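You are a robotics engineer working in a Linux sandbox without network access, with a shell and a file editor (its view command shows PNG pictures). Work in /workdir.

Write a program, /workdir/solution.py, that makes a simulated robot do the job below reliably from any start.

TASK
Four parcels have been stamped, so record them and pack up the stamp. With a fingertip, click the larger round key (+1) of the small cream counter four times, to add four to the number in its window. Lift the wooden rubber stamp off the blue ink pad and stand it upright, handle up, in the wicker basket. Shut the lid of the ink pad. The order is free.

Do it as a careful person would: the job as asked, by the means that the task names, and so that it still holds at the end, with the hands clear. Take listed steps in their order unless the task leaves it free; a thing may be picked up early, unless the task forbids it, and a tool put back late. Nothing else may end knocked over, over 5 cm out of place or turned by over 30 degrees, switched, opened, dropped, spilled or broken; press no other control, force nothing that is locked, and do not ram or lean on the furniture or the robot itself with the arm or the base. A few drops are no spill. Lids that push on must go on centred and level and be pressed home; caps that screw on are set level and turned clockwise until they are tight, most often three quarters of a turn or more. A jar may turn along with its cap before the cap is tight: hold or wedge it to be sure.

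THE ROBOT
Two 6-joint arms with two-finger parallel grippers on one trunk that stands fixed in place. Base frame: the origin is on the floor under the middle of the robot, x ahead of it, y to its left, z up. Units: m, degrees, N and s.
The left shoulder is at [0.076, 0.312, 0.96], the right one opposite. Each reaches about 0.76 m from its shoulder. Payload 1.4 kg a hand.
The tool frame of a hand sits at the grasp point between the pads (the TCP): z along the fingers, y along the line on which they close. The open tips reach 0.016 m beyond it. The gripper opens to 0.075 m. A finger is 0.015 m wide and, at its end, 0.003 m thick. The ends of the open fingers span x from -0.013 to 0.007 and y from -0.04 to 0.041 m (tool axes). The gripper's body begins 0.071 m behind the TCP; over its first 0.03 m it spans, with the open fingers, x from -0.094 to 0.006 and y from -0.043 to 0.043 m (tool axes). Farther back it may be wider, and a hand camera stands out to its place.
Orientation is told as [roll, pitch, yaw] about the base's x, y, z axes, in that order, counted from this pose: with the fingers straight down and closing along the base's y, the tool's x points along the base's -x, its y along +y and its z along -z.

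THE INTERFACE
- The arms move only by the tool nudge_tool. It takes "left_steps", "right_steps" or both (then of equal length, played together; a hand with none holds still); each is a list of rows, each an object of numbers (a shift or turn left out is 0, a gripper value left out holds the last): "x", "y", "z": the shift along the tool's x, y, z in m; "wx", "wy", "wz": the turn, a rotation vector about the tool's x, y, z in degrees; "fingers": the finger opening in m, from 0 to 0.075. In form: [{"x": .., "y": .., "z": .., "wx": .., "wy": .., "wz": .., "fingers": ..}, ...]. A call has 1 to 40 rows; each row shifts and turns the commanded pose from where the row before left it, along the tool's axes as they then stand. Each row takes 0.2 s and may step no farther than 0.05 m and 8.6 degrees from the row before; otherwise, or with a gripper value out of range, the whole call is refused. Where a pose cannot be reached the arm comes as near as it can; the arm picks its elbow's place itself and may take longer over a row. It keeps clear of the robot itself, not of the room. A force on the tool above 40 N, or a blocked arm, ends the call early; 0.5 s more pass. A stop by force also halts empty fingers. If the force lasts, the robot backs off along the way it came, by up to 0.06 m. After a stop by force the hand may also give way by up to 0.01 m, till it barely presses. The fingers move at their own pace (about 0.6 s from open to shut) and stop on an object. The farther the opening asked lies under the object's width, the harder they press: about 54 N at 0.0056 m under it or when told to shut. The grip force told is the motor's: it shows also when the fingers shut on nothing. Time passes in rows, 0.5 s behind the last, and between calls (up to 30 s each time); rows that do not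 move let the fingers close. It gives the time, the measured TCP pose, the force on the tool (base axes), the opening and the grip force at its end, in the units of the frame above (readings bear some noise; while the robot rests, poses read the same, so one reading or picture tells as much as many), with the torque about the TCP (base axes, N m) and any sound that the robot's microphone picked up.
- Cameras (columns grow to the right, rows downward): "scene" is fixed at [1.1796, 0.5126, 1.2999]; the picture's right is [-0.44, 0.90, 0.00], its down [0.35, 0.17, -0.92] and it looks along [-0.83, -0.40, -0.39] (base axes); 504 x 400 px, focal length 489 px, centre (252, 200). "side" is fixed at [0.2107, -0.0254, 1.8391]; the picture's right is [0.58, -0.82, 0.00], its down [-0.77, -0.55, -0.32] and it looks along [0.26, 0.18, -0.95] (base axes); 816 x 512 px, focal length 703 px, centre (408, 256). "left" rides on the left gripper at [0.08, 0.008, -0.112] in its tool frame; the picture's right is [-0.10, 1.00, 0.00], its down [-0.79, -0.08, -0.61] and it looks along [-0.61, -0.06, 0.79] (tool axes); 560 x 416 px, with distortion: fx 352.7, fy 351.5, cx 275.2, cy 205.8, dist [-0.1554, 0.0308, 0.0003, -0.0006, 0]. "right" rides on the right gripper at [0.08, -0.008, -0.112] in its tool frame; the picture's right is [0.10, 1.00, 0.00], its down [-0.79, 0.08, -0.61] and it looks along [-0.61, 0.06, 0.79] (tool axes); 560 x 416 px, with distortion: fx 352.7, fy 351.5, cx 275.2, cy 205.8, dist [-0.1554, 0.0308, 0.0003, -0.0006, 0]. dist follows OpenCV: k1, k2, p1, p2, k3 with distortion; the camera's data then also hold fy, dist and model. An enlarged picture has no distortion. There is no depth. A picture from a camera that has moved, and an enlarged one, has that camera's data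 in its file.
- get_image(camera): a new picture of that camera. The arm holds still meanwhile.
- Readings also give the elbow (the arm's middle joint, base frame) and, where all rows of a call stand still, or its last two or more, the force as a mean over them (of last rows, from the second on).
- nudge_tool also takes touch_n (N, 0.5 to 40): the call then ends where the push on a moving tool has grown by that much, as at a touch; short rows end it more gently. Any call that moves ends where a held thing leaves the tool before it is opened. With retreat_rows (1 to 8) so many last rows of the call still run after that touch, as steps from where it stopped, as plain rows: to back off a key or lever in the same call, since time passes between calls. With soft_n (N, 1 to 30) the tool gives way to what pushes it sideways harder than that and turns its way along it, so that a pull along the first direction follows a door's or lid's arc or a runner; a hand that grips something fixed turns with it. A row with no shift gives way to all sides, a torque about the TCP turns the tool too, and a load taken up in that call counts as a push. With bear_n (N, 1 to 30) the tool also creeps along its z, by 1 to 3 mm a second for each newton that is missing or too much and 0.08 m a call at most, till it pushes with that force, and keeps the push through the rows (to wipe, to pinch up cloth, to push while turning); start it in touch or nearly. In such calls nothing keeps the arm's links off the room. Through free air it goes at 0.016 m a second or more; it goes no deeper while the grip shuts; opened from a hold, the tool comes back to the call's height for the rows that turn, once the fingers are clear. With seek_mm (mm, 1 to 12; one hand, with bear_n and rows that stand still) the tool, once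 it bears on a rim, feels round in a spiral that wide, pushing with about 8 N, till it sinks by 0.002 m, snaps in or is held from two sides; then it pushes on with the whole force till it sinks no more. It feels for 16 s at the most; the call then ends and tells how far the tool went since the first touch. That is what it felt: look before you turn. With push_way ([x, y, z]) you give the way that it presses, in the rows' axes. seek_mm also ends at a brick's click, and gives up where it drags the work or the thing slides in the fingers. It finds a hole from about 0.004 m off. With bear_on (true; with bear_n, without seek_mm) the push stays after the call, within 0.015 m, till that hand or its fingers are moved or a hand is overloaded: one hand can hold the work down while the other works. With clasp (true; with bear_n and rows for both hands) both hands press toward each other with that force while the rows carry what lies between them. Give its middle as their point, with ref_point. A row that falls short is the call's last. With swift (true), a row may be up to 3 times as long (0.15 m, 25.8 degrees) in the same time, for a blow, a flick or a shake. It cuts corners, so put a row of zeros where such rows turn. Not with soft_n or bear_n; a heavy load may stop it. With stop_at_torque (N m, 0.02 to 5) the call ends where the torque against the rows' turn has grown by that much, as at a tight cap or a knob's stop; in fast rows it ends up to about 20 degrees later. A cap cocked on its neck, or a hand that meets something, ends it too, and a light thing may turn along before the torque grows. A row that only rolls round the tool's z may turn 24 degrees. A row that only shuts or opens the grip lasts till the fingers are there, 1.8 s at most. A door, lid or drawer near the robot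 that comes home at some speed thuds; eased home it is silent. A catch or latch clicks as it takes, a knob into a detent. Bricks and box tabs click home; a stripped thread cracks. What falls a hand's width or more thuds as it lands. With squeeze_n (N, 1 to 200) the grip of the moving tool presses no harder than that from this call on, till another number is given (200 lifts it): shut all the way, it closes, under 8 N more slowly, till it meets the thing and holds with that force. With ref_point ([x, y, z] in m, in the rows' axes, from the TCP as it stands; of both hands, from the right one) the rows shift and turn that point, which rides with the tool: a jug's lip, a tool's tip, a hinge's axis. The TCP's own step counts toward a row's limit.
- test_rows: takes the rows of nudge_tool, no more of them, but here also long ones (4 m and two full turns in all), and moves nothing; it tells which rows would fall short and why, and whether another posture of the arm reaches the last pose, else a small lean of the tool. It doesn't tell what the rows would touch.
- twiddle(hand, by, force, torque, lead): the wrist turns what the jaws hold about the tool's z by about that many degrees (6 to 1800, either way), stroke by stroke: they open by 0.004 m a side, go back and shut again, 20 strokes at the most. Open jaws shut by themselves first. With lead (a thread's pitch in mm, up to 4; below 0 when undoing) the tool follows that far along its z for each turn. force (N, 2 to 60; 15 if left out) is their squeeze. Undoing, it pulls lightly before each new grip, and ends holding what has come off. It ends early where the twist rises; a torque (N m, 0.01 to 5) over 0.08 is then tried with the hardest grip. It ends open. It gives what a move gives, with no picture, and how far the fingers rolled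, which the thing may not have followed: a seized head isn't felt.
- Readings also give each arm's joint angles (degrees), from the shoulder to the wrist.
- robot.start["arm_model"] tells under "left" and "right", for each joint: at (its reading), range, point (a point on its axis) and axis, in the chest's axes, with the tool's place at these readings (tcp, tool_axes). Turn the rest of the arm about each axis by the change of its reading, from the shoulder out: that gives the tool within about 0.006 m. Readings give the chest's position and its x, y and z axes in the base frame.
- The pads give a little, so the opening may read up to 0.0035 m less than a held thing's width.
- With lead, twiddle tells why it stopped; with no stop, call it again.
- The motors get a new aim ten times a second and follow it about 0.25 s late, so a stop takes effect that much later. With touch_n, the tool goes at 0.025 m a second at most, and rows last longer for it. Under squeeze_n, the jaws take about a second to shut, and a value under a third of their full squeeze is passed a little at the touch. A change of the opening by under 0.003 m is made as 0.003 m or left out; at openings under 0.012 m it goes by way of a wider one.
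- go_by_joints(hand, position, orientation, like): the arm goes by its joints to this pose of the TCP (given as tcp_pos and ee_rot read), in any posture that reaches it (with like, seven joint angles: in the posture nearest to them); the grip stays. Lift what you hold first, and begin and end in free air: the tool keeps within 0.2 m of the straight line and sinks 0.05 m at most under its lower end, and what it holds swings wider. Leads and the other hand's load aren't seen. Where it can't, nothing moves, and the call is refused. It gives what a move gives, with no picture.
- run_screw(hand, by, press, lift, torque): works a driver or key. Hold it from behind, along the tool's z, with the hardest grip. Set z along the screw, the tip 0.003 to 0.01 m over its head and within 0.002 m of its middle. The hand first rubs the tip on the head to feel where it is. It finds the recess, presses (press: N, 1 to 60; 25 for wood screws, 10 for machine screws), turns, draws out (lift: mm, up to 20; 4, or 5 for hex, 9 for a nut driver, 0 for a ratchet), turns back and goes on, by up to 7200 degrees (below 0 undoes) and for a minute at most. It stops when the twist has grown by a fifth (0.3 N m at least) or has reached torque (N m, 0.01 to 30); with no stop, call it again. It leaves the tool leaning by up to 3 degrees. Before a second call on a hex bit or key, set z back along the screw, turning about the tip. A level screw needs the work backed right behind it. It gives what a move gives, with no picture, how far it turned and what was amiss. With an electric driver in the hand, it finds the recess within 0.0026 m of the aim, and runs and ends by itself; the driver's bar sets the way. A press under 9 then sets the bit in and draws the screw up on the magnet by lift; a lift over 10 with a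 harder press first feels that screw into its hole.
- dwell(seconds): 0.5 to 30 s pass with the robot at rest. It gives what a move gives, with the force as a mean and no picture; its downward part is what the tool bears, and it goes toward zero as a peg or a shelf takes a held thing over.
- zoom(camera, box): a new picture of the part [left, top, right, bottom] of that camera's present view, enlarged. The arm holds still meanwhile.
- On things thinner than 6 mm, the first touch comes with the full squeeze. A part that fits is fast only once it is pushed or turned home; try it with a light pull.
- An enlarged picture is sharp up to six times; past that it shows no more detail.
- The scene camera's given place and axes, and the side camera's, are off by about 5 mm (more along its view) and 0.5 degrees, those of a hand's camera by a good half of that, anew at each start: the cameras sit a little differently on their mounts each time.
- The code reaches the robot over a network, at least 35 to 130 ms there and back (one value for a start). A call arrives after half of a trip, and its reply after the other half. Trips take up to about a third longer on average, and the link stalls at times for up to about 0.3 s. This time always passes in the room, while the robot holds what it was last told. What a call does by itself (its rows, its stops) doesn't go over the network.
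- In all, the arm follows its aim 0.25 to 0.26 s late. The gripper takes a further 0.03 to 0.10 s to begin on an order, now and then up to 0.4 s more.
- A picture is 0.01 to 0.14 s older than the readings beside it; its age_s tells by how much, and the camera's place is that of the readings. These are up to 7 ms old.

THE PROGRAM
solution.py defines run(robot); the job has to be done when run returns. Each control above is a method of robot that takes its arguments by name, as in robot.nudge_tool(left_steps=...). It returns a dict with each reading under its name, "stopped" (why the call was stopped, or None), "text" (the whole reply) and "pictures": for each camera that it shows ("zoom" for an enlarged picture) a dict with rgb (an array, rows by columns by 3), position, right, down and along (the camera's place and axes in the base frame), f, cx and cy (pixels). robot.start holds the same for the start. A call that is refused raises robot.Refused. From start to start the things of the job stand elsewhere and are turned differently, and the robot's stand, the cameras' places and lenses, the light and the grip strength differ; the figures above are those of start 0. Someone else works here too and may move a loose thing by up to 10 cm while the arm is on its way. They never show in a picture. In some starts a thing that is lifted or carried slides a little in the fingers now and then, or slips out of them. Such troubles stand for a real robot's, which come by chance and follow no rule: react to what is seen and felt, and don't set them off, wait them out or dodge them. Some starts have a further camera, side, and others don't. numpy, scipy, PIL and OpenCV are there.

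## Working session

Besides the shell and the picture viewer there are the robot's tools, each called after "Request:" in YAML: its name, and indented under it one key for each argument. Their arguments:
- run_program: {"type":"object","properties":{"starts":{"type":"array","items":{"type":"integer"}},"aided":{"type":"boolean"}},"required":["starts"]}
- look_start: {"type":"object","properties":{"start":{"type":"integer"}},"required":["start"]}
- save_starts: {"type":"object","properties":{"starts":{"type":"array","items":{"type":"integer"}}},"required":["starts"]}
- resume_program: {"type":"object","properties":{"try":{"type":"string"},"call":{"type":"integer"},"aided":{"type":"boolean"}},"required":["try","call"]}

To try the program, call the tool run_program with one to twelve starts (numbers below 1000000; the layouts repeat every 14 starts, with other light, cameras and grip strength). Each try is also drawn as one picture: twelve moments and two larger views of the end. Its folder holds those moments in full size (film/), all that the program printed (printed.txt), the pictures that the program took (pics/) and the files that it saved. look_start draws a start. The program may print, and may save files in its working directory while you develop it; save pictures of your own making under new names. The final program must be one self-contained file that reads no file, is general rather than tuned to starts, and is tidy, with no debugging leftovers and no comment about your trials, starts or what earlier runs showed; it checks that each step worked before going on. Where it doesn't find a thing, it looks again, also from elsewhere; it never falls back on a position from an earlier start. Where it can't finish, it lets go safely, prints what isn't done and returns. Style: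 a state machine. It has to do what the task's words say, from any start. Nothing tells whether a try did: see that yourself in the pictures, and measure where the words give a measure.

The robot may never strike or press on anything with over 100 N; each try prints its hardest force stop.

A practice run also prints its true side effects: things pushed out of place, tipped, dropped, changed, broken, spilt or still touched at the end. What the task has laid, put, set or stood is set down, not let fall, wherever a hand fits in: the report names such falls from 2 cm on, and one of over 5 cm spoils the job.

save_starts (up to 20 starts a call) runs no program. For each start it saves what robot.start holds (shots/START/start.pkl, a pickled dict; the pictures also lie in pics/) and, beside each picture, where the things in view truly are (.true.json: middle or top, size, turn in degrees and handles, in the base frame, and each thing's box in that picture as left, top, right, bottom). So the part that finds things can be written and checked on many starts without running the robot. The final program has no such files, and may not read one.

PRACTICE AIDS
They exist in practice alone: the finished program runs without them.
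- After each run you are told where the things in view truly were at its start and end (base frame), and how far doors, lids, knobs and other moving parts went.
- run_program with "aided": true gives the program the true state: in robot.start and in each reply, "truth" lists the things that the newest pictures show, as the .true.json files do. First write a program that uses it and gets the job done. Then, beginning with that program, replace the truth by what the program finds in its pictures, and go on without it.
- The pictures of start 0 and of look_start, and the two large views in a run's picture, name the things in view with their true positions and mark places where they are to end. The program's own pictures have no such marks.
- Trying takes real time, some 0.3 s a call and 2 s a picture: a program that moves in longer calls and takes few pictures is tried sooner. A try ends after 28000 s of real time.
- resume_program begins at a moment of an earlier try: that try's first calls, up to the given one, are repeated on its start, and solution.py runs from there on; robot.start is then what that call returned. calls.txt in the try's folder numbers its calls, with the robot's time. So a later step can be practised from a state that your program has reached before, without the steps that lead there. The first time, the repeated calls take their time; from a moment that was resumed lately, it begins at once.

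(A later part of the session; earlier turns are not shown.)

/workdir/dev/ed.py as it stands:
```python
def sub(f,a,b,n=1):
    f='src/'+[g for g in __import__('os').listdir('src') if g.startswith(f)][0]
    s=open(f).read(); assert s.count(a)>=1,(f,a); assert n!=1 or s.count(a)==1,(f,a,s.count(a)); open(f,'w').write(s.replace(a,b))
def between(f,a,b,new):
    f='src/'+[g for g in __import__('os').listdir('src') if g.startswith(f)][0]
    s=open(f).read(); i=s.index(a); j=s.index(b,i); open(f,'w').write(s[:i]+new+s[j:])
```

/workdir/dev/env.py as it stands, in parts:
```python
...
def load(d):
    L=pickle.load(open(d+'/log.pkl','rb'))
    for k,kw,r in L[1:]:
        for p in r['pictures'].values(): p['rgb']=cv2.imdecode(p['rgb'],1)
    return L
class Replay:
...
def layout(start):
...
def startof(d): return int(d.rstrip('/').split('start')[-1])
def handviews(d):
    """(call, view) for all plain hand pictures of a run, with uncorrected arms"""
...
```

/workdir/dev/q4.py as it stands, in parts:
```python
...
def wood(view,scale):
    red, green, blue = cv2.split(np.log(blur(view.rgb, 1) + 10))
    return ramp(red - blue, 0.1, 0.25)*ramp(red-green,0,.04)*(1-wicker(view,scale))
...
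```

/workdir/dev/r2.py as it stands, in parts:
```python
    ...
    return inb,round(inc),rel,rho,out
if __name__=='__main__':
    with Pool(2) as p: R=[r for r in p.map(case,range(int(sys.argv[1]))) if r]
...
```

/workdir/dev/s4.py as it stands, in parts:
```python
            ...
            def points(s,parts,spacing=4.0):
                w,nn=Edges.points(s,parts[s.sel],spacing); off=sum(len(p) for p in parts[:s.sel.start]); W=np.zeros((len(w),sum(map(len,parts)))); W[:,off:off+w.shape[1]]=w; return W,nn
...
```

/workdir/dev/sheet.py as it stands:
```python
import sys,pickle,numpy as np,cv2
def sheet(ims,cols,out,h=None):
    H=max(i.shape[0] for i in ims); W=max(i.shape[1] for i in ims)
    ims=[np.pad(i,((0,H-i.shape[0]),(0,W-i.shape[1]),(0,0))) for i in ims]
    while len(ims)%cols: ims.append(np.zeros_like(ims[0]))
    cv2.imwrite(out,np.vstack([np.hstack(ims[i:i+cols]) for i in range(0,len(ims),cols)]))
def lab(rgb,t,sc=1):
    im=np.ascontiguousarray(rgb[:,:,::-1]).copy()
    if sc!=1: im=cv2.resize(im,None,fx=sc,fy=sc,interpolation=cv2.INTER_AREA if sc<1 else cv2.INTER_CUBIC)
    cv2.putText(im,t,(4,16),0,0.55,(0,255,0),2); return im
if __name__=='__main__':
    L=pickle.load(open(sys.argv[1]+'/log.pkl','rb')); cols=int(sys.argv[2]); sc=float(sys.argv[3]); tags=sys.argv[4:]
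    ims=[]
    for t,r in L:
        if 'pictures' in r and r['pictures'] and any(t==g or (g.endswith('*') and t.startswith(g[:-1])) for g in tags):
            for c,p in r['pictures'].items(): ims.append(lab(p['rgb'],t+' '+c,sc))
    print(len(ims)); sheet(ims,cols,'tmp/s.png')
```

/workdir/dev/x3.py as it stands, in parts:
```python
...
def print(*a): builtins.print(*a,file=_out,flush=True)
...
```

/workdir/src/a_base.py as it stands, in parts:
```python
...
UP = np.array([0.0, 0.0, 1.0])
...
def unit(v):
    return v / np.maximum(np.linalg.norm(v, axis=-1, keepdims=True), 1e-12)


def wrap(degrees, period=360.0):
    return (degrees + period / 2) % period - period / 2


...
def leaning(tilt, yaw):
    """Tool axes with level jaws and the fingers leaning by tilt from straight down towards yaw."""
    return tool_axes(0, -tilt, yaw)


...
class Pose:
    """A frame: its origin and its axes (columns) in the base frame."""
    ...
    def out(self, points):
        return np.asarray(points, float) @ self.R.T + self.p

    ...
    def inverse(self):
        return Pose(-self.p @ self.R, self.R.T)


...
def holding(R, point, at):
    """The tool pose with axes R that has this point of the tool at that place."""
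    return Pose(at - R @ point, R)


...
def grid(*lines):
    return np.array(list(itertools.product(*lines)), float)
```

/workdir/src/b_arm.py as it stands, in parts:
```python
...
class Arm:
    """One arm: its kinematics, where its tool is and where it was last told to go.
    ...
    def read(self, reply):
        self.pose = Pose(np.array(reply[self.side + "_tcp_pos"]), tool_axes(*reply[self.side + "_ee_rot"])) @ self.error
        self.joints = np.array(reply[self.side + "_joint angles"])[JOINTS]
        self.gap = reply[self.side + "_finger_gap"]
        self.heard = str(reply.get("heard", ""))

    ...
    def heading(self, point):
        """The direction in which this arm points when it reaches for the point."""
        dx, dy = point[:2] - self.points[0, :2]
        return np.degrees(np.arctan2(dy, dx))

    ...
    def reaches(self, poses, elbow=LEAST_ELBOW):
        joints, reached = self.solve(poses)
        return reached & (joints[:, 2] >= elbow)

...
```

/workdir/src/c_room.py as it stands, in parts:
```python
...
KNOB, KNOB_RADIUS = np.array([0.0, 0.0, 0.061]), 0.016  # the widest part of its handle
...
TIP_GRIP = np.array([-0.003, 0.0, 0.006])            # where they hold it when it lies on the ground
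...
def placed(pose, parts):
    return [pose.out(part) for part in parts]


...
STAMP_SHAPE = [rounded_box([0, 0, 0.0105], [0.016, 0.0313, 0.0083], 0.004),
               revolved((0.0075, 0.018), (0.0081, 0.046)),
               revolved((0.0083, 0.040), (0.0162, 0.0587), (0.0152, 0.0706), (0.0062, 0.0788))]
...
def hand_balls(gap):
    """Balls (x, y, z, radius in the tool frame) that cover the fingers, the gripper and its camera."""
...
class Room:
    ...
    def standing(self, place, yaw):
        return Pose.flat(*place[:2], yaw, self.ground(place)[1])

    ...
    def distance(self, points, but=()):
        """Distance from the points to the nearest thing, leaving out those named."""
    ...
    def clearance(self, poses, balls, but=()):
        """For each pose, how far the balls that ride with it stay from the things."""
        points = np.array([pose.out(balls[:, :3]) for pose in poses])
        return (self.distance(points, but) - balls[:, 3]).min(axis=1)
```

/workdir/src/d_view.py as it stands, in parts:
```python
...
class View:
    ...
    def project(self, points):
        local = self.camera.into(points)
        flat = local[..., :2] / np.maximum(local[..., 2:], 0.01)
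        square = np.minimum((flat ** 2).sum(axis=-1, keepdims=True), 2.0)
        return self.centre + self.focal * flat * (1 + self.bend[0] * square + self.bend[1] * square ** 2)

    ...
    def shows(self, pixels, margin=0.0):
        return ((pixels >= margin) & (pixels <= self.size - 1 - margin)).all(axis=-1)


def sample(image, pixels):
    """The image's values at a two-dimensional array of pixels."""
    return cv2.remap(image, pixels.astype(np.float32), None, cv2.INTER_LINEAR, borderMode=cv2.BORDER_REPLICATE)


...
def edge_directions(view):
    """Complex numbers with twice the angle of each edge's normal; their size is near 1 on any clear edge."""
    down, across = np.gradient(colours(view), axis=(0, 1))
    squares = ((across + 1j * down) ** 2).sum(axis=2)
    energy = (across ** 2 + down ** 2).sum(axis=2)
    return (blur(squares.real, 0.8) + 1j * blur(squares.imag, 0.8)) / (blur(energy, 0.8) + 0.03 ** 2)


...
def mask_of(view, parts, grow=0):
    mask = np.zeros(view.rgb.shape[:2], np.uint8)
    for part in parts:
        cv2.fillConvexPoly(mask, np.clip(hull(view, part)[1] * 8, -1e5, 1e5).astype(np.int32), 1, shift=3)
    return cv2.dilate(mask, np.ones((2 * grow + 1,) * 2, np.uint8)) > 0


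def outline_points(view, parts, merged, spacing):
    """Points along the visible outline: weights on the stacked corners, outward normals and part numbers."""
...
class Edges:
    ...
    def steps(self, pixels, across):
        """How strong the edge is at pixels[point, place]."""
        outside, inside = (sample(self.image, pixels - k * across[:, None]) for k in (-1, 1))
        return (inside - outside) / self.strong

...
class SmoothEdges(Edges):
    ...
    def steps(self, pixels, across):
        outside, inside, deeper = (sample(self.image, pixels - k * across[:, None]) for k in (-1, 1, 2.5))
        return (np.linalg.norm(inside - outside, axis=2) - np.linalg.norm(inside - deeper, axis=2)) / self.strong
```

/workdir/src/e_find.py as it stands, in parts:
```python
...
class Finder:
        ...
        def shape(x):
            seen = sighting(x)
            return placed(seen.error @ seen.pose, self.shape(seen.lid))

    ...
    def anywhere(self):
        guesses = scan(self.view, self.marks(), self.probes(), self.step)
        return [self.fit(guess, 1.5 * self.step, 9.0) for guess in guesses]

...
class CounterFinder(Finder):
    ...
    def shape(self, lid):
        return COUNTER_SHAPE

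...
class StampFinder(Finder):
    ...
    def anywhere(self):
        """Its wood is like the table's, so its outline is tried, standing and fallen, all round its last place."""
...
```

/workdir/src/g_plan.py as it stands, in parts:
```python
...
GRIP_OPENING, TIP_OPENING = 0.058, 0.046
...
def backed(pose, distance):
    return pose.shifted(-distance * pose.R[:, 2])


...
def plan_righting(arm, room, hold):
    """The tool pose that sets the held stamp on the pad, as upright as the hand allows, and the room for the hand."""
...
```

Request:
run_program:
  starts: [1,2,3,6,9,10]
  aided: true

```text
start 1: the program ran to its end; ended at 62 s after 42 calls; force stops 0; side effects: none; picture: runs/031_start1/film.png
truly, at the start (base frame, m): row key of the counter middle [0.442, 0.158, 0.8], slid to -0.0 (shut 0.0, open 0.002); rubber stamp middle [0.43, -0.116, 0.831], turned -90.0 degrees; work basket top [0.405, -0.359, 0.788], turned 74.0 degrees; lid of the ink pad middle [0.481, -0.116, 0.822], turned to 105.1 degrees (shut 0.0, open 180.0); work basket middle [0.405, -0.359, 0.83], turned 74.0 degrees; ink pad middle [0.43, -0.116, 0.786], turned -90.0 degrees; zero key of the counter middle [0.436, 0.134, 0.8], slid to -0.0 (shut 0.0, open 0.002); row counter middle [0.46, 0.15, 0.79], turned -90.0 degrees; lever of the button press middle [0.643, 0.532, 1.087], turned to -0.0 degrees (shut 0.0, open 62.0)
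truly, at the end (base frame, m): row key of the counter middle [0.442, 0.158, 0.8], slid to -0.0 (shut 0.0, open 0.002); rubber stamp middle [0.402, -0.362, 0.827], turned -124.0 degrees; work basket top [0.405, -0.359, 0.788], turned 74.0 degrees; lid of the ink pad middle [0.481, -0.116, 0.822], turned to 105.1 degrees (shut 0.0, open 180.0); work basket middle [0.405, -0.359, 0.83], turned 74.0 degrees; zero key of the counter middle [0.436, 0.134, 0.8], slid to -0.0 (shut 0.0, open 0.002); row counter middle [0.46, 0.15, 0.79], turned -90.0 degrees; ink pad middle [0.43, -0.116, 0.786], turned -90.0 degrees; lever of the button press middle [0.643, 0.532, 1.087], turned to -0.0 degrees (shut 0.0, open 62.0)
truly, parts that move: row key of the counter slides from 0 (shut) to 2 (open) mm: -0 at the start, -0 to -0 on the way, -0 at the end; lid of the ink pad turns from 0 (shut) to 180 (open) degrees: 105.1 at the start, 105.1 to 105.1 on the way, 105.1 at the end; zero key of the counter slides from 0 (shut) to 2 (open) mm: -0 at the start, -0 to -0 on the way, -0 at the end; lever of the button press turns from 0 (shut) to 62 (open) degrees: -0 at the start, -0 to -0 on the way, -0 at the end; kitchen scale tare button slides from 0 (shut) to 2 (open) mm: -0 at the start, -0 to -0 on the way, -0 at the end
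SET_STAMP: the right hand did not get there: slipped
Not done: the lid of the ink pad is not shut; 0 instead of 4 have been added to the counter.

start 2: the program ran to its end; ended at 66 s after 42 calls; force stops 0; side effects: none; picture: runs/031_start2/film.png
truly, at the start (base frame, m): row key of the counter middle [0.442, 0.258, 0.8], slid to -0.0 (shut 0.0, open 0.002); rubber stamp middle [0.43, -0.104, 0.831], turned -90.0 degrees; work basket top [0.442, -0.358, 0.788], turned -143.0 degrees; lid of the ink pad middle [0.481, -0.104, 0.822], turned to 105.1 degrees (shut 0.0, open 180.0); zero key of the counter middle [0.436, 0.234, 0.8], slid to -0.0 (shut 0.0, open 0.002); row counter middle [0.46, 0.25, 0.79], turned -90.0 degrees; ink pad middle [0.43, -0.104, 0.786], turned -90.0 degrees; work basket middle [0.442, -0.358, 0.83], turned -143.0 degrees
truly, at the end (base frame, m): row key of the counter middle [0.442, 0.258, 0.8], slid to -0.0 (shut 0.0, open 0.002); rubber stamp middle [0.434, -0.346, 0.827], turned -155.0 degrees; work basket top [0.442, -0.358, 0.788], turned -143.0 degrees; lid of the ink pad middle [0.481, -0.104, 0.822], turned to 105.3 degrees (shut 0.0, open 180.0); work basket middle [0.442, -0.358, 0.83], turned -143.0 degrees; zero key of the counter middle [0.436, 0.234, 0.8], slid to -0.0 (shut 0.0, open 0.002); row counter middle [0.46, 0.25, 0.79], turned -90.0 degrees; ink pad middle [0.43, -0.104, 0.786], turned -90.0 degrees; lever of the button press middle [0.643, 0.632, 1.087], turned to -0.0 degrees (shut 0.0, open 62.0)
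truly, parts that move: row key of the counter slides from 0 (shut) to 2 (open) mm: -0 at the start, -0 to -0 on the way, -0 at the end; lid of the ink pad turns from 0 (shut) to 180 (open) degrees: 105.1 at the start, 105.1 to 105.3 on the way, 105.3 at the end; zero key of the counter slides from 0 (shut) to 2 (open) mm: -0 at the start, -0 to -0 on the way, -0 at the end; lever of the button press turns from 0 (shut) to 62 (open) degrees: -0 at the start, -0 to -0 on the way, -0 at the end; kitchen scale tare button slides from 0 (shut) to 2 (open) mm: -0 at the start, -0 to -0 on the way, -0 at the end
SET_STAMP: the right hand did not get there: slipped
Not done: the lid of the ink pad is not shut; 0 instead of 4 have been added to the counter.

start 3: the program ran to its end; ended at 244 s after 117 calls; force stops 0; side effects: stamp tipped; stamp was dropped, not set down; picture: runs/031_start3/film.png
truly, at the start (base frame, m): row key of the counter middle [0.442, 0.208, 0.8], slid to -0.0 (shut 0.0, open 0.002); rubber stamp middle [0.509, 0.03, 0.831], turned -90.0 degrees; work basket top [0.462, -0.176, 0.788], turned -152.0 degrees; lid of the ink pad middle [0.56, 0.03, 0.822], turned to 105.1 degrees (shut 0.0, open 180.0); work basket middle [0.462, -0.176, 0.83], turned -152.0 degrees; ink pad middle [0.509, 0.03, 0.786], turned -90.0 degrees; zero key of the counter middle [0.436, 0.184, 0.8], slid to -0.0 (shut 0.0, open 0.002); lever of the button press middle [0.643, 0.582, 1.087], turned to -0.0 degrees (shut 0.0, open 62.0); row counter middle [0.46, 0.2, 0.79], turned -90.0 degrees
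truly, at the end (base frame, m): row key of the counter middle [0.442, 0.208, 0.8], slid to -0.0 (shut 0.0, open 0.002); rubber stamp middle [0.43, -0.015, 0.796], turned -145.0 degrees; work basket top [0.462, -0.176, 0.788], turned -152.0 degrees; lid of the ink pad middle [0.56, 0.031, 0.822], turned to 105.1 degrees (shut 0.0, open 180.0); work basket middle [0.462, -0.176, 0.83], turned -152.0 degrees; zero key of the counter middle [0.436, 0.184, 0.8], slid to -0.0 (shut 0.0, open 0.002); row counter middle [0.46, 0.2, 0.79], turned -90.0 degrees; lever of the button press middle [0.643, 0.582, 1.087], turned to -0.0 degrees (shut 0.0, open 62.0)
truly, parts that move: row key of the counter slides from 0 (shut) to 2 (open) mm: -0 at the start, -0 to -0 on the way, -0 at the end; lid of the ink pad turns from 0 (shut) to 180 (open) degrees: 105.1 at the start, 105.1 to 105.1 on the way, 105.1 at the end; zero key of the counter slides from 0 (shut) to 2 (open) mm: -0 at the start, -0 to -0 on the way, -0 at the end; lever of the button press turns from 0 (shut) to 62 (open) degrees: -0 at the start, -0 to -0 on the way, -0 at the end
CARRY_STAMP: the right hand did not get there: slipped
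GRIP_STAMP: there is no way for the hand to stand the fallen stamp up
GRIP_STAMP: the stamp is not where it was
GRIP_STAMP: the stamp is not where it was
GRIP_STAMP: the stamp is not where it was
GRIP_STAMP: the stamp is not where it was
Not done: the stamp does not stand in the basket; the lid of the ink pad is not shut; 0 instead of 4 have been added to the counter.

start 6: the program ran to its end; ended at 245 s after 109 calls; force stops 0; side effects: stamp tipped; stamp was dropped, not set down; rubber stamp was let fall 14 cm into its place; picture: runs/031_start6/film.png
truly, at the start (base frame, m): row key of the counter middle [0.492, 0.208, 0.8], slid to -0.0 (shut 0.0, open 0.002); rubber stamp middle [0.48, -0.082, 0.831], turned -90.0 degrees; work basket top [0.537, -0.363, 0.788], turned 150.0 degrees; lid of the ink pad middle [0.531, -0.082, 0.822], turned to 105.1 degrees (shut 0.0, open 180.0); ink pad middle [0.48, -0.082, 0.786], turned -90.0 degrees; work basket middle [0.537, -0.363, 0.83], turned 150.0 degrees; zero key of the counter middle [0.486, 0.184, 0.8], slid to -0.0 (shut 0.0, open 0.002); row counter middle [0.51, 0.2, 0.79], turned -90.0 degrees; lever of the button press middle [0.693, 0.582, 1.087], turned to -0.0 degrees (shut 0.0, open 62.0)
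truly, at the end (base frame, m): row key of the counter middle [0.492, 0.208, 0.8], slid to -0.0 (shut 0.0, open 0.002); rubber stamp middle [0.507, -0.319, 0.811], turned 133.0 degrees; work basket top [0.536, -0.361, 0.788], turned 150.0 degrees; lid of the ink pad middle [0.531, -0.082, 0.822], turned to 105.1 degrees (shut 0.0, open 180.0); work basket middle [0.536, -0.361, 0.83], turned 150.0 degrees; zero key of the counter middle [0.486, 0.184, 0.8], slid to -0.0 (shut 0.0, open 0.002); row counter middle [0.51, 0.2, 0.79], turned -90.0 degrees; ink pad middle [0.48, -0.082, 0.786], turned -90.0 degrees
truly, parts that move: row key of the counter slides from 0 (shut) to 2 (open) mm: -0 at the start, -0 to -0 on the way, -0 at the end; lid of the ink pad turns from 0 (shut) to 180 (open) degrees: 105.1 at the start, 105.1 to 105.1 on the way, 105.1 at the end; zero key of the counter slides from 0 (shut) to 2 (open) mm: -0 at the start, -0 to -0 on the way, -0 at the end; lever of the button press turns from 0 (shut) to 62 (open) degrees: -0 at the start, -0 to -0 on the way, -0 at the end; kitchen scale tare button slides from 0 (shut) to 2 (open) mm: -0 at the start, -0 to -0 on the way, -0 at the end
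SET_STAMP: the right hand did not get there: slipped
GRIP_STAMP: the stamp is not where it was
GRIP_STAMP: the stamp is not where it was
GRIP_STAMP: the stamp is not where it was
GRIP_STAMP: the stamp is not where it was
GRIP_STAMP: there is no way for the hand to stand the fallen stamp up
Not done: the stamp does not stand in the basket; the lid of the ink pad is not shut; 0 instead of 4 have been added to the counter.

start 9: the program ran to its end; ended at 158 s after 91 calls; force stops 0; side effects: stamp tipped; stamp was dropped, not set down; rubber stamp was let fall 15 cm into its place; picture: runs/031_start9/film.png
truly, at the start (base frame, m): row key of the counter middle [0.492, 0.158, 0.8], slid to -0.0 (shut 0.0, open 0.002); rubber stamp middle [0.508, -0.02, 0.831], turned -90.0 degrees; work basket top [0.514, -0.266, 0.788], turned -61.0 degrees; lid of the ink pad middle [0.559, -0.02, 0.822], turned to 105.1 degrees (shut 0.0, open 180.0); work basket middle [0.514, -0.266, 0.83], turned -61.0 degrees; ink pad middle [0.508, -0.02, 0.786], turned -90.0 degrees; zero key of the counter middle [0.486, 0.134, 0.8], slid to -0.0 (shut 0.0, open 0.002); lever of the button press middle [0.693, 0.532, 1.087], turned to -0.0 degrees (shut 0.0, open 62.0)
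truly, at the end (base frame, m): row key of the counter middle [0.492, 0.158, 0.8], slid to -0.0 (shut 0.0, open 0.002); rubber stamp middle [0.471, -0.234, 0.804], turned -101.0 degrees; work basket top [0.512, -0.266, 0.788], turned -60.0 degrees; lid of the ink pad middle [0.559, -0.021, 0.822], turned to 105.1 degrees (shut 0.0, open 180.0); work basket middle [0.512, -0.266, 0.83], turned -60.0 degrees; zero key of the counter middle [0.486, 0.134, 0.8], slid to -0.0 (shut 0.0, open 0.002); row counter middle [0.51, 0.15, 0.79], turned -90.0 degrees; lever of the button press middle [0.693, 0.532, 1.087], turned to -0.0 degrees (shut 0.0, open 62.0)
truly, parts that move: row key of the counter slides from 0 (shut) to 2 (open) mm: -0 at the start, -0 to -0 on the way, -0 at the end; lid of the ink pad turns from 0 (shut) to 180 (open) degrees: 105.1 at the start, 105.1 to 105.1 on the way, 105.1 at the end; zero key of the counter slides from 0 (shut) to 2 (open) mm: -0 at the start, -0 to -0 on the way, -0 at the end; lever of the button press turns from 0 (shut) to 62 (open) degrees: -0 at the start, -0 to -0 on the way, -0 at the end; kitchen scale tare button slides from 0 (shut) to 2 (open) mm: -0 at the start, -0 to -0 on the way, -0 at the end
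CARRY_STAMP: the right hand did not get there: slipped
GRIP_STAMP: there is no way for the hand to stand the fallen stamp up
GRIP_STAMP: there is no way for the hand to stand the fallen stamp up
GRIP_STAMP: there is no way for the hand to stand the fallen stamp up
GRIP_STAMP: there is no way for the hand to stand the fallen stamp up
GRIP_STAMP: there is no way for the hand to stand the fallen stamp up
Not done: the stamp does not stand in the basket; the lid of the ink pad is not shut; 0 instead of 4 have been added to the counter.

start 10: the program ran to its end; ended at 140 s after 64 calls; force stops 0; side effects: stamp was dropped, not set down; rubber stamp was let fall 12 cm into its place; picture: runs/031_start10/film.png
truly, at the start (base frame, m): row key of the counter middle [0.492, 0.208, 0.8], slid to -0.0 (shut 0.0, open 0.002); rubber stamp middle [0.48, 0.068, 0.831], turned -90.0 degrees; work basket top [0.508, -0.299, 0.788], turned 42.0 degrees; lid of the ink pad middle [0.531, 0.068, 0.822], turned to 105.1 degrees (shut 0.0, open 180.0); zero key of the counter middle [0.486, 0.184, 0.8], slid to -0.0 (shut 0.0, open 0.002); ink pad middle [0.48, 0.068, 0.786], turned -90.0 degrees; row counter middle [0.51, 0.2, 0.79], turned -90.0 degrees; work basket middle [0.508, -0.299, 0.83], turned 42.0 degrees
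truly, at the end (base frame, m): row key of the counter middle [0.492, 0.208, 0.8], slid to -0.0 (shut 0.0, open 0.002); rubber stamp middle [0.519, 0.051, 0.832], turned -86.0 degrees; work basket top [0.508, -0.299, 0.788], turned 42.0 degrees; lid of the ink pad middle [0.539, 0.071, 0.819], turned to 115.7 degrees (shut 0.0, open 180.0); work basket middle [0.508, -0.299, 0.83], turned 42.0 degrees; zero key of the counter middle [0.486, 0.184, 0.8], slid to -0.0 (shut 0.0, open 0.002); row counter middle [0.51, 0.2, 0.79], turned -90.0 degrees; ink pad middle [0.482, 0.07, 0.786], turned -89.0 degrees
truly, parts that move: row key of the counter slides from 0 (shut) to 2 (open) mm: -0 at the start, -0 to -0 on the way, -0 at the end; lid of the ink pad turns from 0 (shut) to 180 (open) degrees: 105.1 at the start, 105.1 to 115.7 on the way, 115.7 at the end; zero key of the counter slides from 0 (shut) to 2 (open) mm: -0 at the start, -0 to -0 on the way, -0 at the end
CARRY_STAMP: the right hand did not get there: slipped
GRIP_STAMP: the stamp is not where it was
GRIP_STAMP: there is no way for the hand to stand the fallen stamp up
GRIP_STAMP: there is no way for the hand to stand the fallen stamp up
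GRIP_STAMP: there is no way for the hand to stand the fallen stamp up
GRIP_STAMP: there is no way for the hand to stand the fallen stamp up
Not done: the stamp does not stand in the basket; the lid of the ink pad is not shut; 0 instead of 4 have been added to the counter.
```

```bash
cd /workdir && cat > dev/fall.sh <<'E'
for d in runs/$1_*; do echo "== $d"; sed -n '/SLIP at/,$p' $d/notes.txt | grep -E "SLIP|TROUBLE|TRUE rubber|put_down|after_grip|stamp sup|stamp NOT|END|Error|in_hand" | sed -E 's/err \[[^]]*\] \[[^]]*\]//; s/ +/ /g; s/the right hand did not get there: //; s/rubber stamp//; s/NOT SEEN.*/-/' | cut -c1-120 | awk '/stamp -$/{n++; next} {if(n) print " (" n " x not seen)"; n=0; print}' | head -${2:-40}; done
E
bash dev/fall.sh 031 26
```

```text
== runs/031_start1
 SLIP at [ 404.4 -361.1 854.6]
 TROUBLE slipped []
 TRUE  [0.402, -0.363, 0.938] -125.0 2 
 TRUE  [0.346, -0.352, 1.018] -125.0 1 
 after_grip CARRY_STAMP psi 14
 TRUE  [0.362, -0.357, 0.949] -125.0 1 
 in_hand failed
 TRUE  [0.402, -0.363, 0.88] -124.0 1 
 TRUE  [0.401, -0.362, 0.827] -124.0 0 
 put_down lean 0 tool tilt 15 yaw 170
 41 r stamp sup 0.89 [ 410.6 -363.4 788. ] yaw -38 tilt 0 grip-knob [ 5.7 4.1 -101.5]
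END call 42 t 62.0 cpu 7.8
== runs/031_start10
 SLIP at [503.7 -12.9 975.6]
 TROUBLE slipped []
 27 r stamp sup 0.91 [500.8 43.8 790.3] yaw -3 tilt 38 grip-knob [ 35.9 40.1 -138. ]
 (1 x not seen)
 TROUBLE the stamp is not where it was []
 36 r stamp sup 0.94 [507. 46.7 790.2] yaw -4 tilt 37 grip-knob [ 22.9 41.9 -149.5]
 TROUBLE there is no way for the hand to stand the fallen stamp up []
 42 r stamp sup 0.90 [503.5 42.9 790.4] yaw -3 tilt 38 grip-knob [ 37.3 41.9 -134.2]
 TROUBLE there is no way for the hand to stand the fallen stamp up []
 48 r stamp sup 0.95 [506.2 46. 790.2] yaw -4 tilt 36 grip-knob [ 21.9 42.3 -149.2]
 TROUBLE there is no way for the hand to stand the fallen stamp up []
 54 r stamp sup 0.97 [501.8 42.7 790.6] yaw -4 tilt 38 grip-knob [ 35.8 40.7 -133.5]
 TROUBLE there is no way for the hand to stand the fallen stamp up []
 60 r stamp sup 0.93 [511. 49.1 789.5] yaw -3 tilt 35 grip-knob [ 23. 41. -148.9]
END call 64 t 139.7 cpu 16.0
== runs/031_start2
 SLIP at [ 436.5 -353.8 844.4]
 TROUBLE slipped []
 TRUE  [0.425, -0.345, 0.949] -156.0 2 
 TRUE  [0.383, -0.353, 1.029] -127.0 9 
 after_grip CARRY_STAMP psi 5
 TRUE  [0.409, -0.344, 0.959] -155.0 1 
 TRUE  [0.43, -0.347, 0.892] -155.0 5 
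 TRUE  [0.427, -0.346, 0.836] -155.0 4 
 TRUE  [0.43, -0.346, 0.839] -155.0 4 
 put_down lean 0 tool tilt 12 yaw 141
 TRUE  [0.433, -0.347, 0.828] -155.0 1 
 41 r stamp sup 0.82 [ 439.1 -349.5 788. ] yaw -67 tilt 0 grip-knob [ -1.7 -3.5 -96.8]
END call 42 t 66.3 cpu 7.8
== runs/031_start3
 SLIP at [ 414.2 -137.9 981.4]
 TROUBLE slipped []
 41 r stamp sup 0.69 [544. -34. 802.1] yaw -71 tilt 44 grip-knob [ -41.8 65.4 -101.7]
 (1 x not seen)
 45 r stamp sup 0.76 [396.5 18.1 799.7] yaw 172 tilt 94 grip-knob [ -14.5 -55. -250.6]
 47 r stamp sup 0.69 [404.6 27. 813.5] yaw 46 tilt 97 grip-knob [ -0.7 22.6 -131.5]
 TROUBLE there is no way for the hand to stand the fallen stamp up []
 (1 x not seen)
 57 r stamp sup 0.70 [414.2 17.8 797.8] yaw 93 tilt 92 grip-knob [ -16.4 22.4 -140.9]
 (1 x not seen)
 TROUBLE the stamp is not where it was []
 (1 x not seen)
 70 r stamp sup 0.77 [398.1 15.1 796.8] yaw -114 tilt 89 grip-knob [ -14.4 13.4 -118.9]
 72 r stamp sup 0.67 [401.7 20.5 798.9] yaw 131 tilt 93 grip-knob [ -3.1 5. -74.5]
 (1 x not seen)
 TROUBLE the stamp is not where it was []
 (1 x not seen)
 87 r stamp sup 0.70 [406.3 18. 798.4] yaw 175 tilt 92 grip-knob [ -3.4 21.3 -128.5]
 (1 x not seen)
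 TROUBLE the stamp is not where it was []
 (1 x not seen)
 100 r stamp sup 0.76 [396.5 17.5 813.2] yaw 47 tilt 99 grip-knob [ -11.5 18.5 -120.9]
 (1 x not seen)
 TROUBLE the stamp is not where it was []
 (1 x not seen)
 113 r stamp sup 0.74 [393.9 15. 813. ] yaw 46 tilt 97 grip-knob [ -7.9 19. -134.5]
== runs/031_start6
 SLIP at [ 537.8 -361.2 976.6]
 TROUBLE slipped []
 (2 x not seen)
 31 r stamp sup 0.65 [ 663.9 -256. 800.1] yaw -91 tilt 43 grip-knob [ 124.9 -110.8 -224.5]
 33 r stamp sup 0.67 [ 681.2 -247.8 802.5] yaw -86 tilt 51 grip-knob [ 1.7 -0.9 -116.4]
 (1 x not seen)
 TROUBLE the stamp is not where it was []
 (1 x not seen)
 44 r stamp sup 0.69 [ 687.5 -250.6 802.2] yaw -87 tilt 48 grip-knob [ -1.7 5.6 -111.5]
 (1 x not seen)
 TROUBLE the stamp is not where it was []
 (1 x not seen)
 57 r stamp sup 0.67 [ 689.3 -251.4 802.4] yaw -86 tilt 49 grip-knob [ -10.8 5.4 -111. ]
 (1 x not seen)
 TROUBLE the stamp is not where it was []
 (1 x not seen)
 70 r stamp sup 0.67 [ 692.9 -251.8 802.8] yaw -86 tilt 51 grip-knob [ -10.8 4. -109.7]
 (1 x not seen)
 TROUBLE the stamp is not where it was []
 (1 x not seen)
 83 r stamp sup 0.67 [ 649. -254.1 812.3] yaw 92 tilt 92 grip-knob [ 30.8 6.6 -165.7]
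 85 r stamp sup 0.68 [ 644.6 -254.6 811.8] yaw 93 tilt 89 grip-knob [ 7.2 4.8 -135.8]
 TROUBLE there is no way for the hand to stand the fallen stamp up []
 (1 x not seen)
 94 r stamp sup 0.66 [ 684.6 -252. 802. ] yaw -87 tilt 47 grip-knob [-24.1 0.6 -77. ]
 96 r stamp sup 0.69 [ 646.3 -252.7 811.8] yaw 93 tilt 90 grip-knob [ 37.5 4.6 -160. ]
== runs/031_start9
 SLIP at [ 502.1 -250.5 980.7]
 TROUBLE slipped []
 (1 x not seen)
 42 r stamp sup 0.84 [ 505.6 -241.6 804.8] yaw 104 tilt 89 grip-knob [ -65.6 -23.8 -130.6]
 44 r stamp sup 0.78 [ 503.3 -240. 804.1] yaw 152 tilt 86 grip-knob [ -28.3 -11.2 -114.6]
 TROUBLE there is no way for the hand to stand the fallen stamp up []
 (1 x not seen)
 52 r stamp sup 0.86 [ 506.9 -241. 804. ] yaw -179 tilt 88 grip-knob [ -24.1 -6. -122.1]
 TROUBLE there is no way for the hand to stand the fallen stamp up []
 (1 x not seen)
 60 r stamp sup 0.91 [ 507.6 -241.4 804.4] yaw -141 tilt 89 grip-knob [ -26.1 -8. -120.3]
 TROUBLE there is no way for the hand to stand the fallen stamp up []
 (2 x not seen)
 70 r stamp sup 0.95 [ 503.3 -241.3 804.4] yaw -163 tilt 87 grip-knob [ 33.8 -11. -221.1]
 72 r stamp sup 0.90 [ 508.8 -240. 804.4] yaw -150 tilt 89 grip-knob [ -19.7 -9.9 -126. ]
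 TROUBLE there is no way for the hand to stand the fallen stamp up []
 (1 x not seen)
 80 r stamp sup 0.88 [ 507.3 -241.9 804.3] yaw -147 tilt 89 grip-knob [ -29.3 -5.4 -119.8]
 TROUBLE there is no way for the hand to stand the fallen stamp up []
 (1 x not seen)
 88 r stamp sup 0.82 [ 507.7 -241.5 804.3] yaw -111 tilt 90 grip-knob [ -27.5 -8.5 -119.7]
END call 91 t 158.3 cpu 42.2
```

```bash
cd /workdir && cat > dev/pics.py <<'E'
# python3 dev/pics.py SCALE COLS run:call,call ...
exec(open('dev/env.py').read())
ims=[]
for a in sys.argv[3:]:
    d,cs=a.split(':'); L=load('runs/'+d)
    for i in map(int,cs.split(',')):
        for c,p in L[i][2]['pictures'].items(): ims.append(lab(p['rgb'],f'{d[4:]} {i}',float(sys.argv[1])*560/p['rgb'].shape[1]))
sheet(ims,int(sys.argv[2]),'tmp/s.png')
E
grep -E "^  [0-9]+ " runs/031_start3/notes.txt | sed -n 8,22p | cut -c1-70; python3 dev/pics.py .6 4 031_start3:45,47,57,70,72 031_start6:27,29,31 031_start9:42,44 031_start10:27,36
```

```text
  17 r stamp sup 0.81 [515.3  35.4 792. ] yaw 7 tilt 0  err [-0.3 -0. 
  23 r stamp sup 0.82 [516.8  36.2 792. ] yaw 6 tilt 0  err [-0.4 -0. 
  29 r stamp sup 0.86 [516.4  33.6 792. ] yaw 7 tilt 0  err [-0.4 -0. 
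  35 hold knob [-4.7  0.  -3.2] axis [-24.7  -0.1 -51.7] gap 0.0295 su
  39 r basket sup 0.88 [ 461.  -156.6  780. ] yaw 36   err [-0.4 -0.  
  41 r pad sup 0.99 [505.2  33.3 780. ] yaw 8  lid 104.3 err [ 0.5 -0.
  41 r stamp sup 0.69 [544.  -34.  802.1] yaw -71 tilt 44  err [ 0.5 -
  43 stamp NOT SEEN [0.4, 0.42, 0.48, 0.51, 0.36, 0.48]
  45 r stamp sup 0.76 [396.5  18.1 799.7] yaw 172 tilt 94  err [ 0.  -
  47 r stamp sup 0.69 [404.6  27.  813.5] yaw 46 tilt 97  err [-0.7 -0
  47 r basket sup 0.91 [ 548.4 -148.   780. ] yaw -60   err [-0.7 -0.2
  51 r basket sup 0.83 [ 486.3 -152.3  780. ] yaw 37   err [-0.7 -0.2 
  53 r basket sup 0.85 [ 466.4 -152.8  780. ] yaw 36   err [-0.7 -0.2 
  55 r pad sup 0.99 [504.   34.9 780. ] yaw 7  lid 104.5 err [ 1.1 -0.
  55 stamp NOT SEEN [0.4, 0.21, 0.24, 0.24, 0.2, 0.29]
```

View /workdir/tmp/s.png

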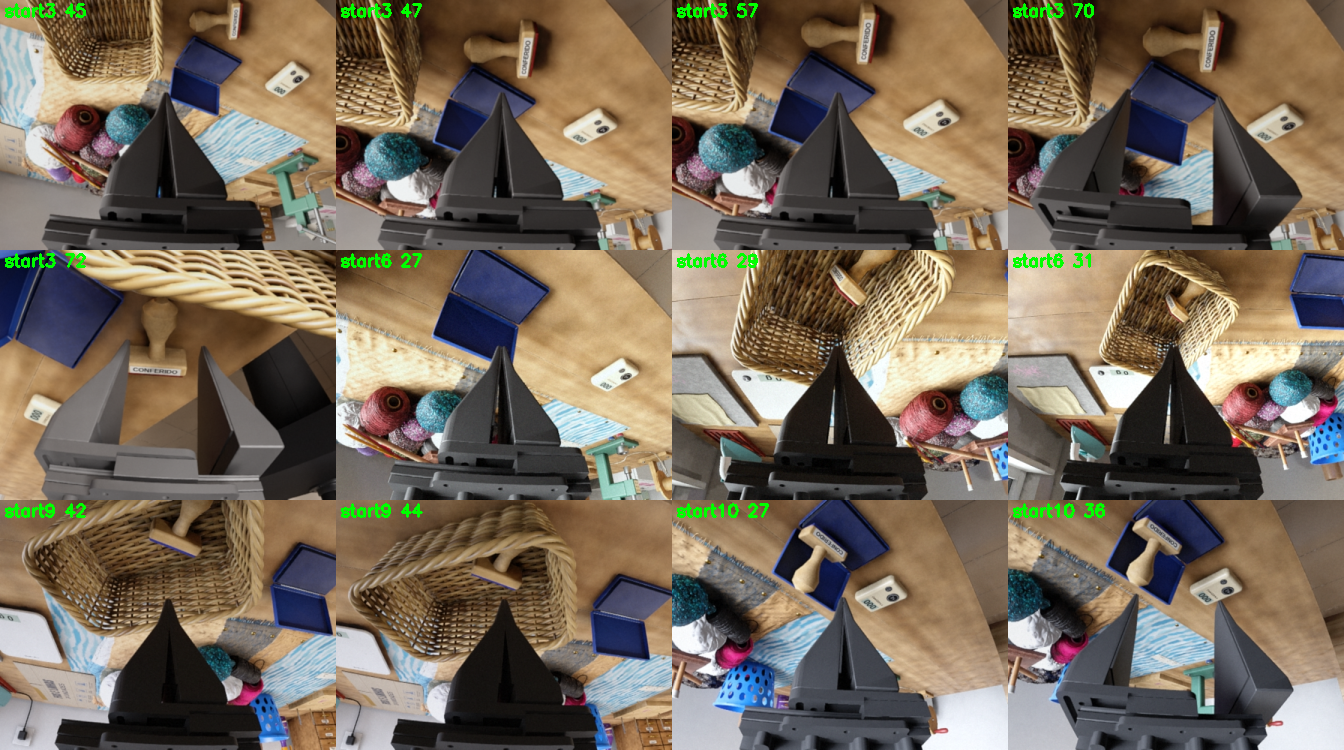

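```bash
cd /workdir
cat >> dev/env.py <<'E'
def true_stamp(o):
    c=np.array(o['centre']); a=unit(np.array(o['handles'][0])-c); t=np.radians(o.get('tilt',0))
    h=unit(a*[1,1,0]) if t>.1 else a*0; a=h*np.sin(t)+UP*np.cos(t)
    y=np.array([np.cos(np.radians(o['yaw'])),np.sin(np.radians(o['yaw'])),0]); y=unit(y-(y@a)*a)
    R=np.column_stack([np.cross(y,a),y,a]); return Pose(c-.039*a,R)
E
cat > dev/r4.py <<'E'
exec(open('dev/env.py').read())
for d in ['031_start3','031_start6','031_start9','031_start10','024_start22','024_start23','024_start25']:
    L=load('runs/'+d); r=L[-1][2]; room=layout(startof(d)); o=r['T']['rubber stamp']; room.stamp=true_stamp(o); room.lid=r['T']['lid of the ink pad']['now']
    arm=Arm(Replay(L),'right'); knob=room.stamp.out(KNOB); a=room.stamp.R[:,2]
    print(d,o['centre'],o['tilt'],'rel az %.0f'%wrap(np.degrees(np.arctan2(a[1],a[0]))-arm.heading(knob)),'rho %.2f'%np.linalg.norm((knob-arm.points[0])[:2]),'knob gap %.0f'%(1000*room.distance(knob[None],['stamp','table'])[0]))
    A=grid(np.arange(-140,141,10),np.arange(0,360,10)); turns=[room.stamp.R@leaning(*x) for x in A]; k=[i for i,R in enumerate(turns) if R[2,2]<-.5]
    poses=[holding(turns[i],TIP_GRIP,knob) for i in k]
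    space=np.min([room.clearance([backed(p,b) for p in poses],hand_balls(TIP_OPENING),['stamp']) for b in (0,.025)],axis=0); ok=arm.reaches(poses,25.)
    for psi in sorted(set(A[k,0])):
        m=(A[k,0]==psi)&ok
        if m.any():
            b=np.argmax(np.where(m,space,-1))
            if space[b]>-.012:
                dn,sp=plan_righting(arm,room,poses[b].inverse()@room.stamp); print('   psi %d: %.0f/%.0f'%(psi,space[b]*1e3,sp*1e3),end='')
    print()
E
python3 dev/r4.py
```

```text
031_start3 [0.43, -0.015, 0.796] 89 rel az -91 rho 0.47 knob gap 33
   psi -140: -2/-1000   psi -130: 4/-1000   psi -120: 4/-1000   psi -110: 4/-28   psi -100: 5/-7   psi -90: 5/1   psi -80: 6/10   psi -70: 6/19   psi -60: -3/27   psi 100: 1/10   psi 110: 6/2   psi 120: 5/-21   psi 130: 5/-44   psi 140: 4/-1000
031_start6 [0.507, -0.319, 0.811] 107 rel az 134 rho 0.43 knob gap 15
   psi -130: -6/-1000   psi -120: -6/-5   psi -110: -4/-2   psi -100: -6/3
031_start9 [0.471, -0.234, 0.804] 89 rel az 160 rho 0.40 knob gap 14
   psi -110: -9/-6   psi -100: -9/0   psi -90: -9/8
031_start10 [0.519, 0.051, 0.832] 32 rel az -32 rho 0.59 knob gap 14
   psi 60: -1/37   psi 70: 3/35   psi 80: 2/11   psi 90: 2/16
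024_start22 [0.518, -0.129, 0.804] 98 rel az -14 rho 0.51 knob gap 12
   psi 100: -6/13   psi 110: 2/5   psi 120: 2/-21   psi 130: 2/-44   psi 140: 2/-1000
024_start23 [0.402, -0.033, 0.796] 89 rel az 115 rho 0.42 knob gap 91
   psi -130: -0/-1000   psi -120: 8/-22   psi -110: 7/-23   psi -100: 7/-7   psi -90: 6/1   psi -80: 6/10   psi -70: 6/16   psi -60: 7/27   psi -50: 7/21   psi -40: 7/27   psi 40: 2/43   psi 50: 8/42   psi 60: 7/37   psi 70: 7/32   psi 80: 7/11   psi 90: 6/11   psi 100: 6/9
024_start25 [0.483, -0.11, 0.796] 89 rel az 147 rho 0.45 knob gap 101
   psi -90: -5/-9   psi -80: 6/-19   psi -70: 6/-1000   psi -60: 7/-1000   psi -50: 7/-1000   psi -40: 7/-1000
```

```bash
cd /workdir && cat > dev/r5.py <<'E'
exec(open('dev/env.py').read())
import copy
def views(d):
    L=load(d); o=L[-1][2]['T']['rubber stamp']
    first=min(i for i,(k,kw,r) in enumerate(L) if i and r['T'].get('rubber stamp',{}).get('centre')==o['centre'])
    room=layout(startof(d)); room.stamp=true_stamp(o)
    return [(d,i,v,room) for i,v in handviews(d) if i>=first]
def measures(F,s):
    v=F.view; parts=placed(s.error@s.pose,STAMP_SHAPE)
    w,n,num=outline_points(F.edges.view,parts,True,2.); 
    if len(w)<20: return None
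    px=v.project(w@np.vstack(parts)); D=F.D; P=px[:,None]+n[:,None]*np.array([-1,0,1.])[:,None]
    d=((sample(D.real.astype(np.float32),P)+1j*sample(D.imag.astype(np.float32),P))*((n[:,0]-1j*n[:,1])**2)[:,None]).real.max(axis=1)
    st=np.clip(F.edges.steps(P,1.5*n).max(axis=1),0,1)
    full=len(outline_points(replace(v,hiders=()),parts,True,2.)[0])
    ins=mask_of(v,parts[1:])
    return [s.support,d.mean(),(d>.5).mean(),st[num>0].mean() if (num>0).any() else 0,F.wood[ins].mean() if ins.any() else 0,len(w)/full]
def do(c):
    d,i,v,room=c; T=room.stamp; c0=T.out(.04*UP)
    if not v.shows(v.project(c0),-150): return []
    room=copy.copy(room); room.stamp=room.standing(c0+[.02,-.02,0],0); F=StampFinder(v,room); F.D=edge_directions(v); F.enough=.5; out=[]
    for s in F.anywhere():
        m=measures(F,s)
        if m: out.append((d,i,np.linalg.norm(s.pose.out(KNOB)-T.out(KNOB))<.045 and s.pose.R[:,2]@T.R[:,2]>.9,m,s))
    return out
if __name__=='__main__':
    C=sum([views('runs/'+d)[:int(sys.argv[1])] for d in sys.argv[2:]],[])
    with Pool(2) as p: R=p.map(do,C)
    pickle.dump(R,open('tmp/r5.pkl','wb'))
    for r in R:
        if r:
            t=[x[3] for x in r if x[2]]; f=[x[3] for x in r if not x[2]]; key=lambda m:m[0]+m[1]
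            print(r[0][0][5:],r[0][1],'T',np.array(max(t,key=key)) if t else '-','F',np.array(max(f,key=key)) if f else '-')
E
export OMP_NUM_THREADS=1 OPENBLAS_NUM_THREADS=1; time python3 dev/r5.py 14 031_start3 031_start6 031_start9 031_start10 024_start22 024_start23 024_start25
```

```text
Still running in the background as job /tmp/bash_jobs.1000/7fd9e02f5668 (pid 8772).< truncated: earlier output is in /tmp/bash_jobs.1000/7fd9e02f5668/stderr >
^^
    task = get()
    return _ForkingPickler.loads(res)
           ~~~~~~~~~~~~~~~~~~~~~^^^^^
TypeError: Replay.__getattr__.<locals>.call() takes 0 positional arguments but 1 was given
Process ForkPoolWorker-5:
Traceback (most recent call last):
TypeError: Replay.__getattr__.<locals>.call() takes 0 positional arguments but 1 was given
Process ForkPoolWorker-6:
Traceback (most recent call last):
TypeError: Replay.__getattr__.<locals>.call() takes 0 positional arguments but 1 was given
Process ForkPoolWorker-7:
Traceback (most recent call last):
TypeError: Replay.__getattr__.<locals>.call() takes 0 positional arguments but 1 was given
Process ForkPoolWorker-8:
Traceback (most recent call last):
TypeError: Replay.__getattr__.<locals>.call() takes 0 positional arguments but 1 was given
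```

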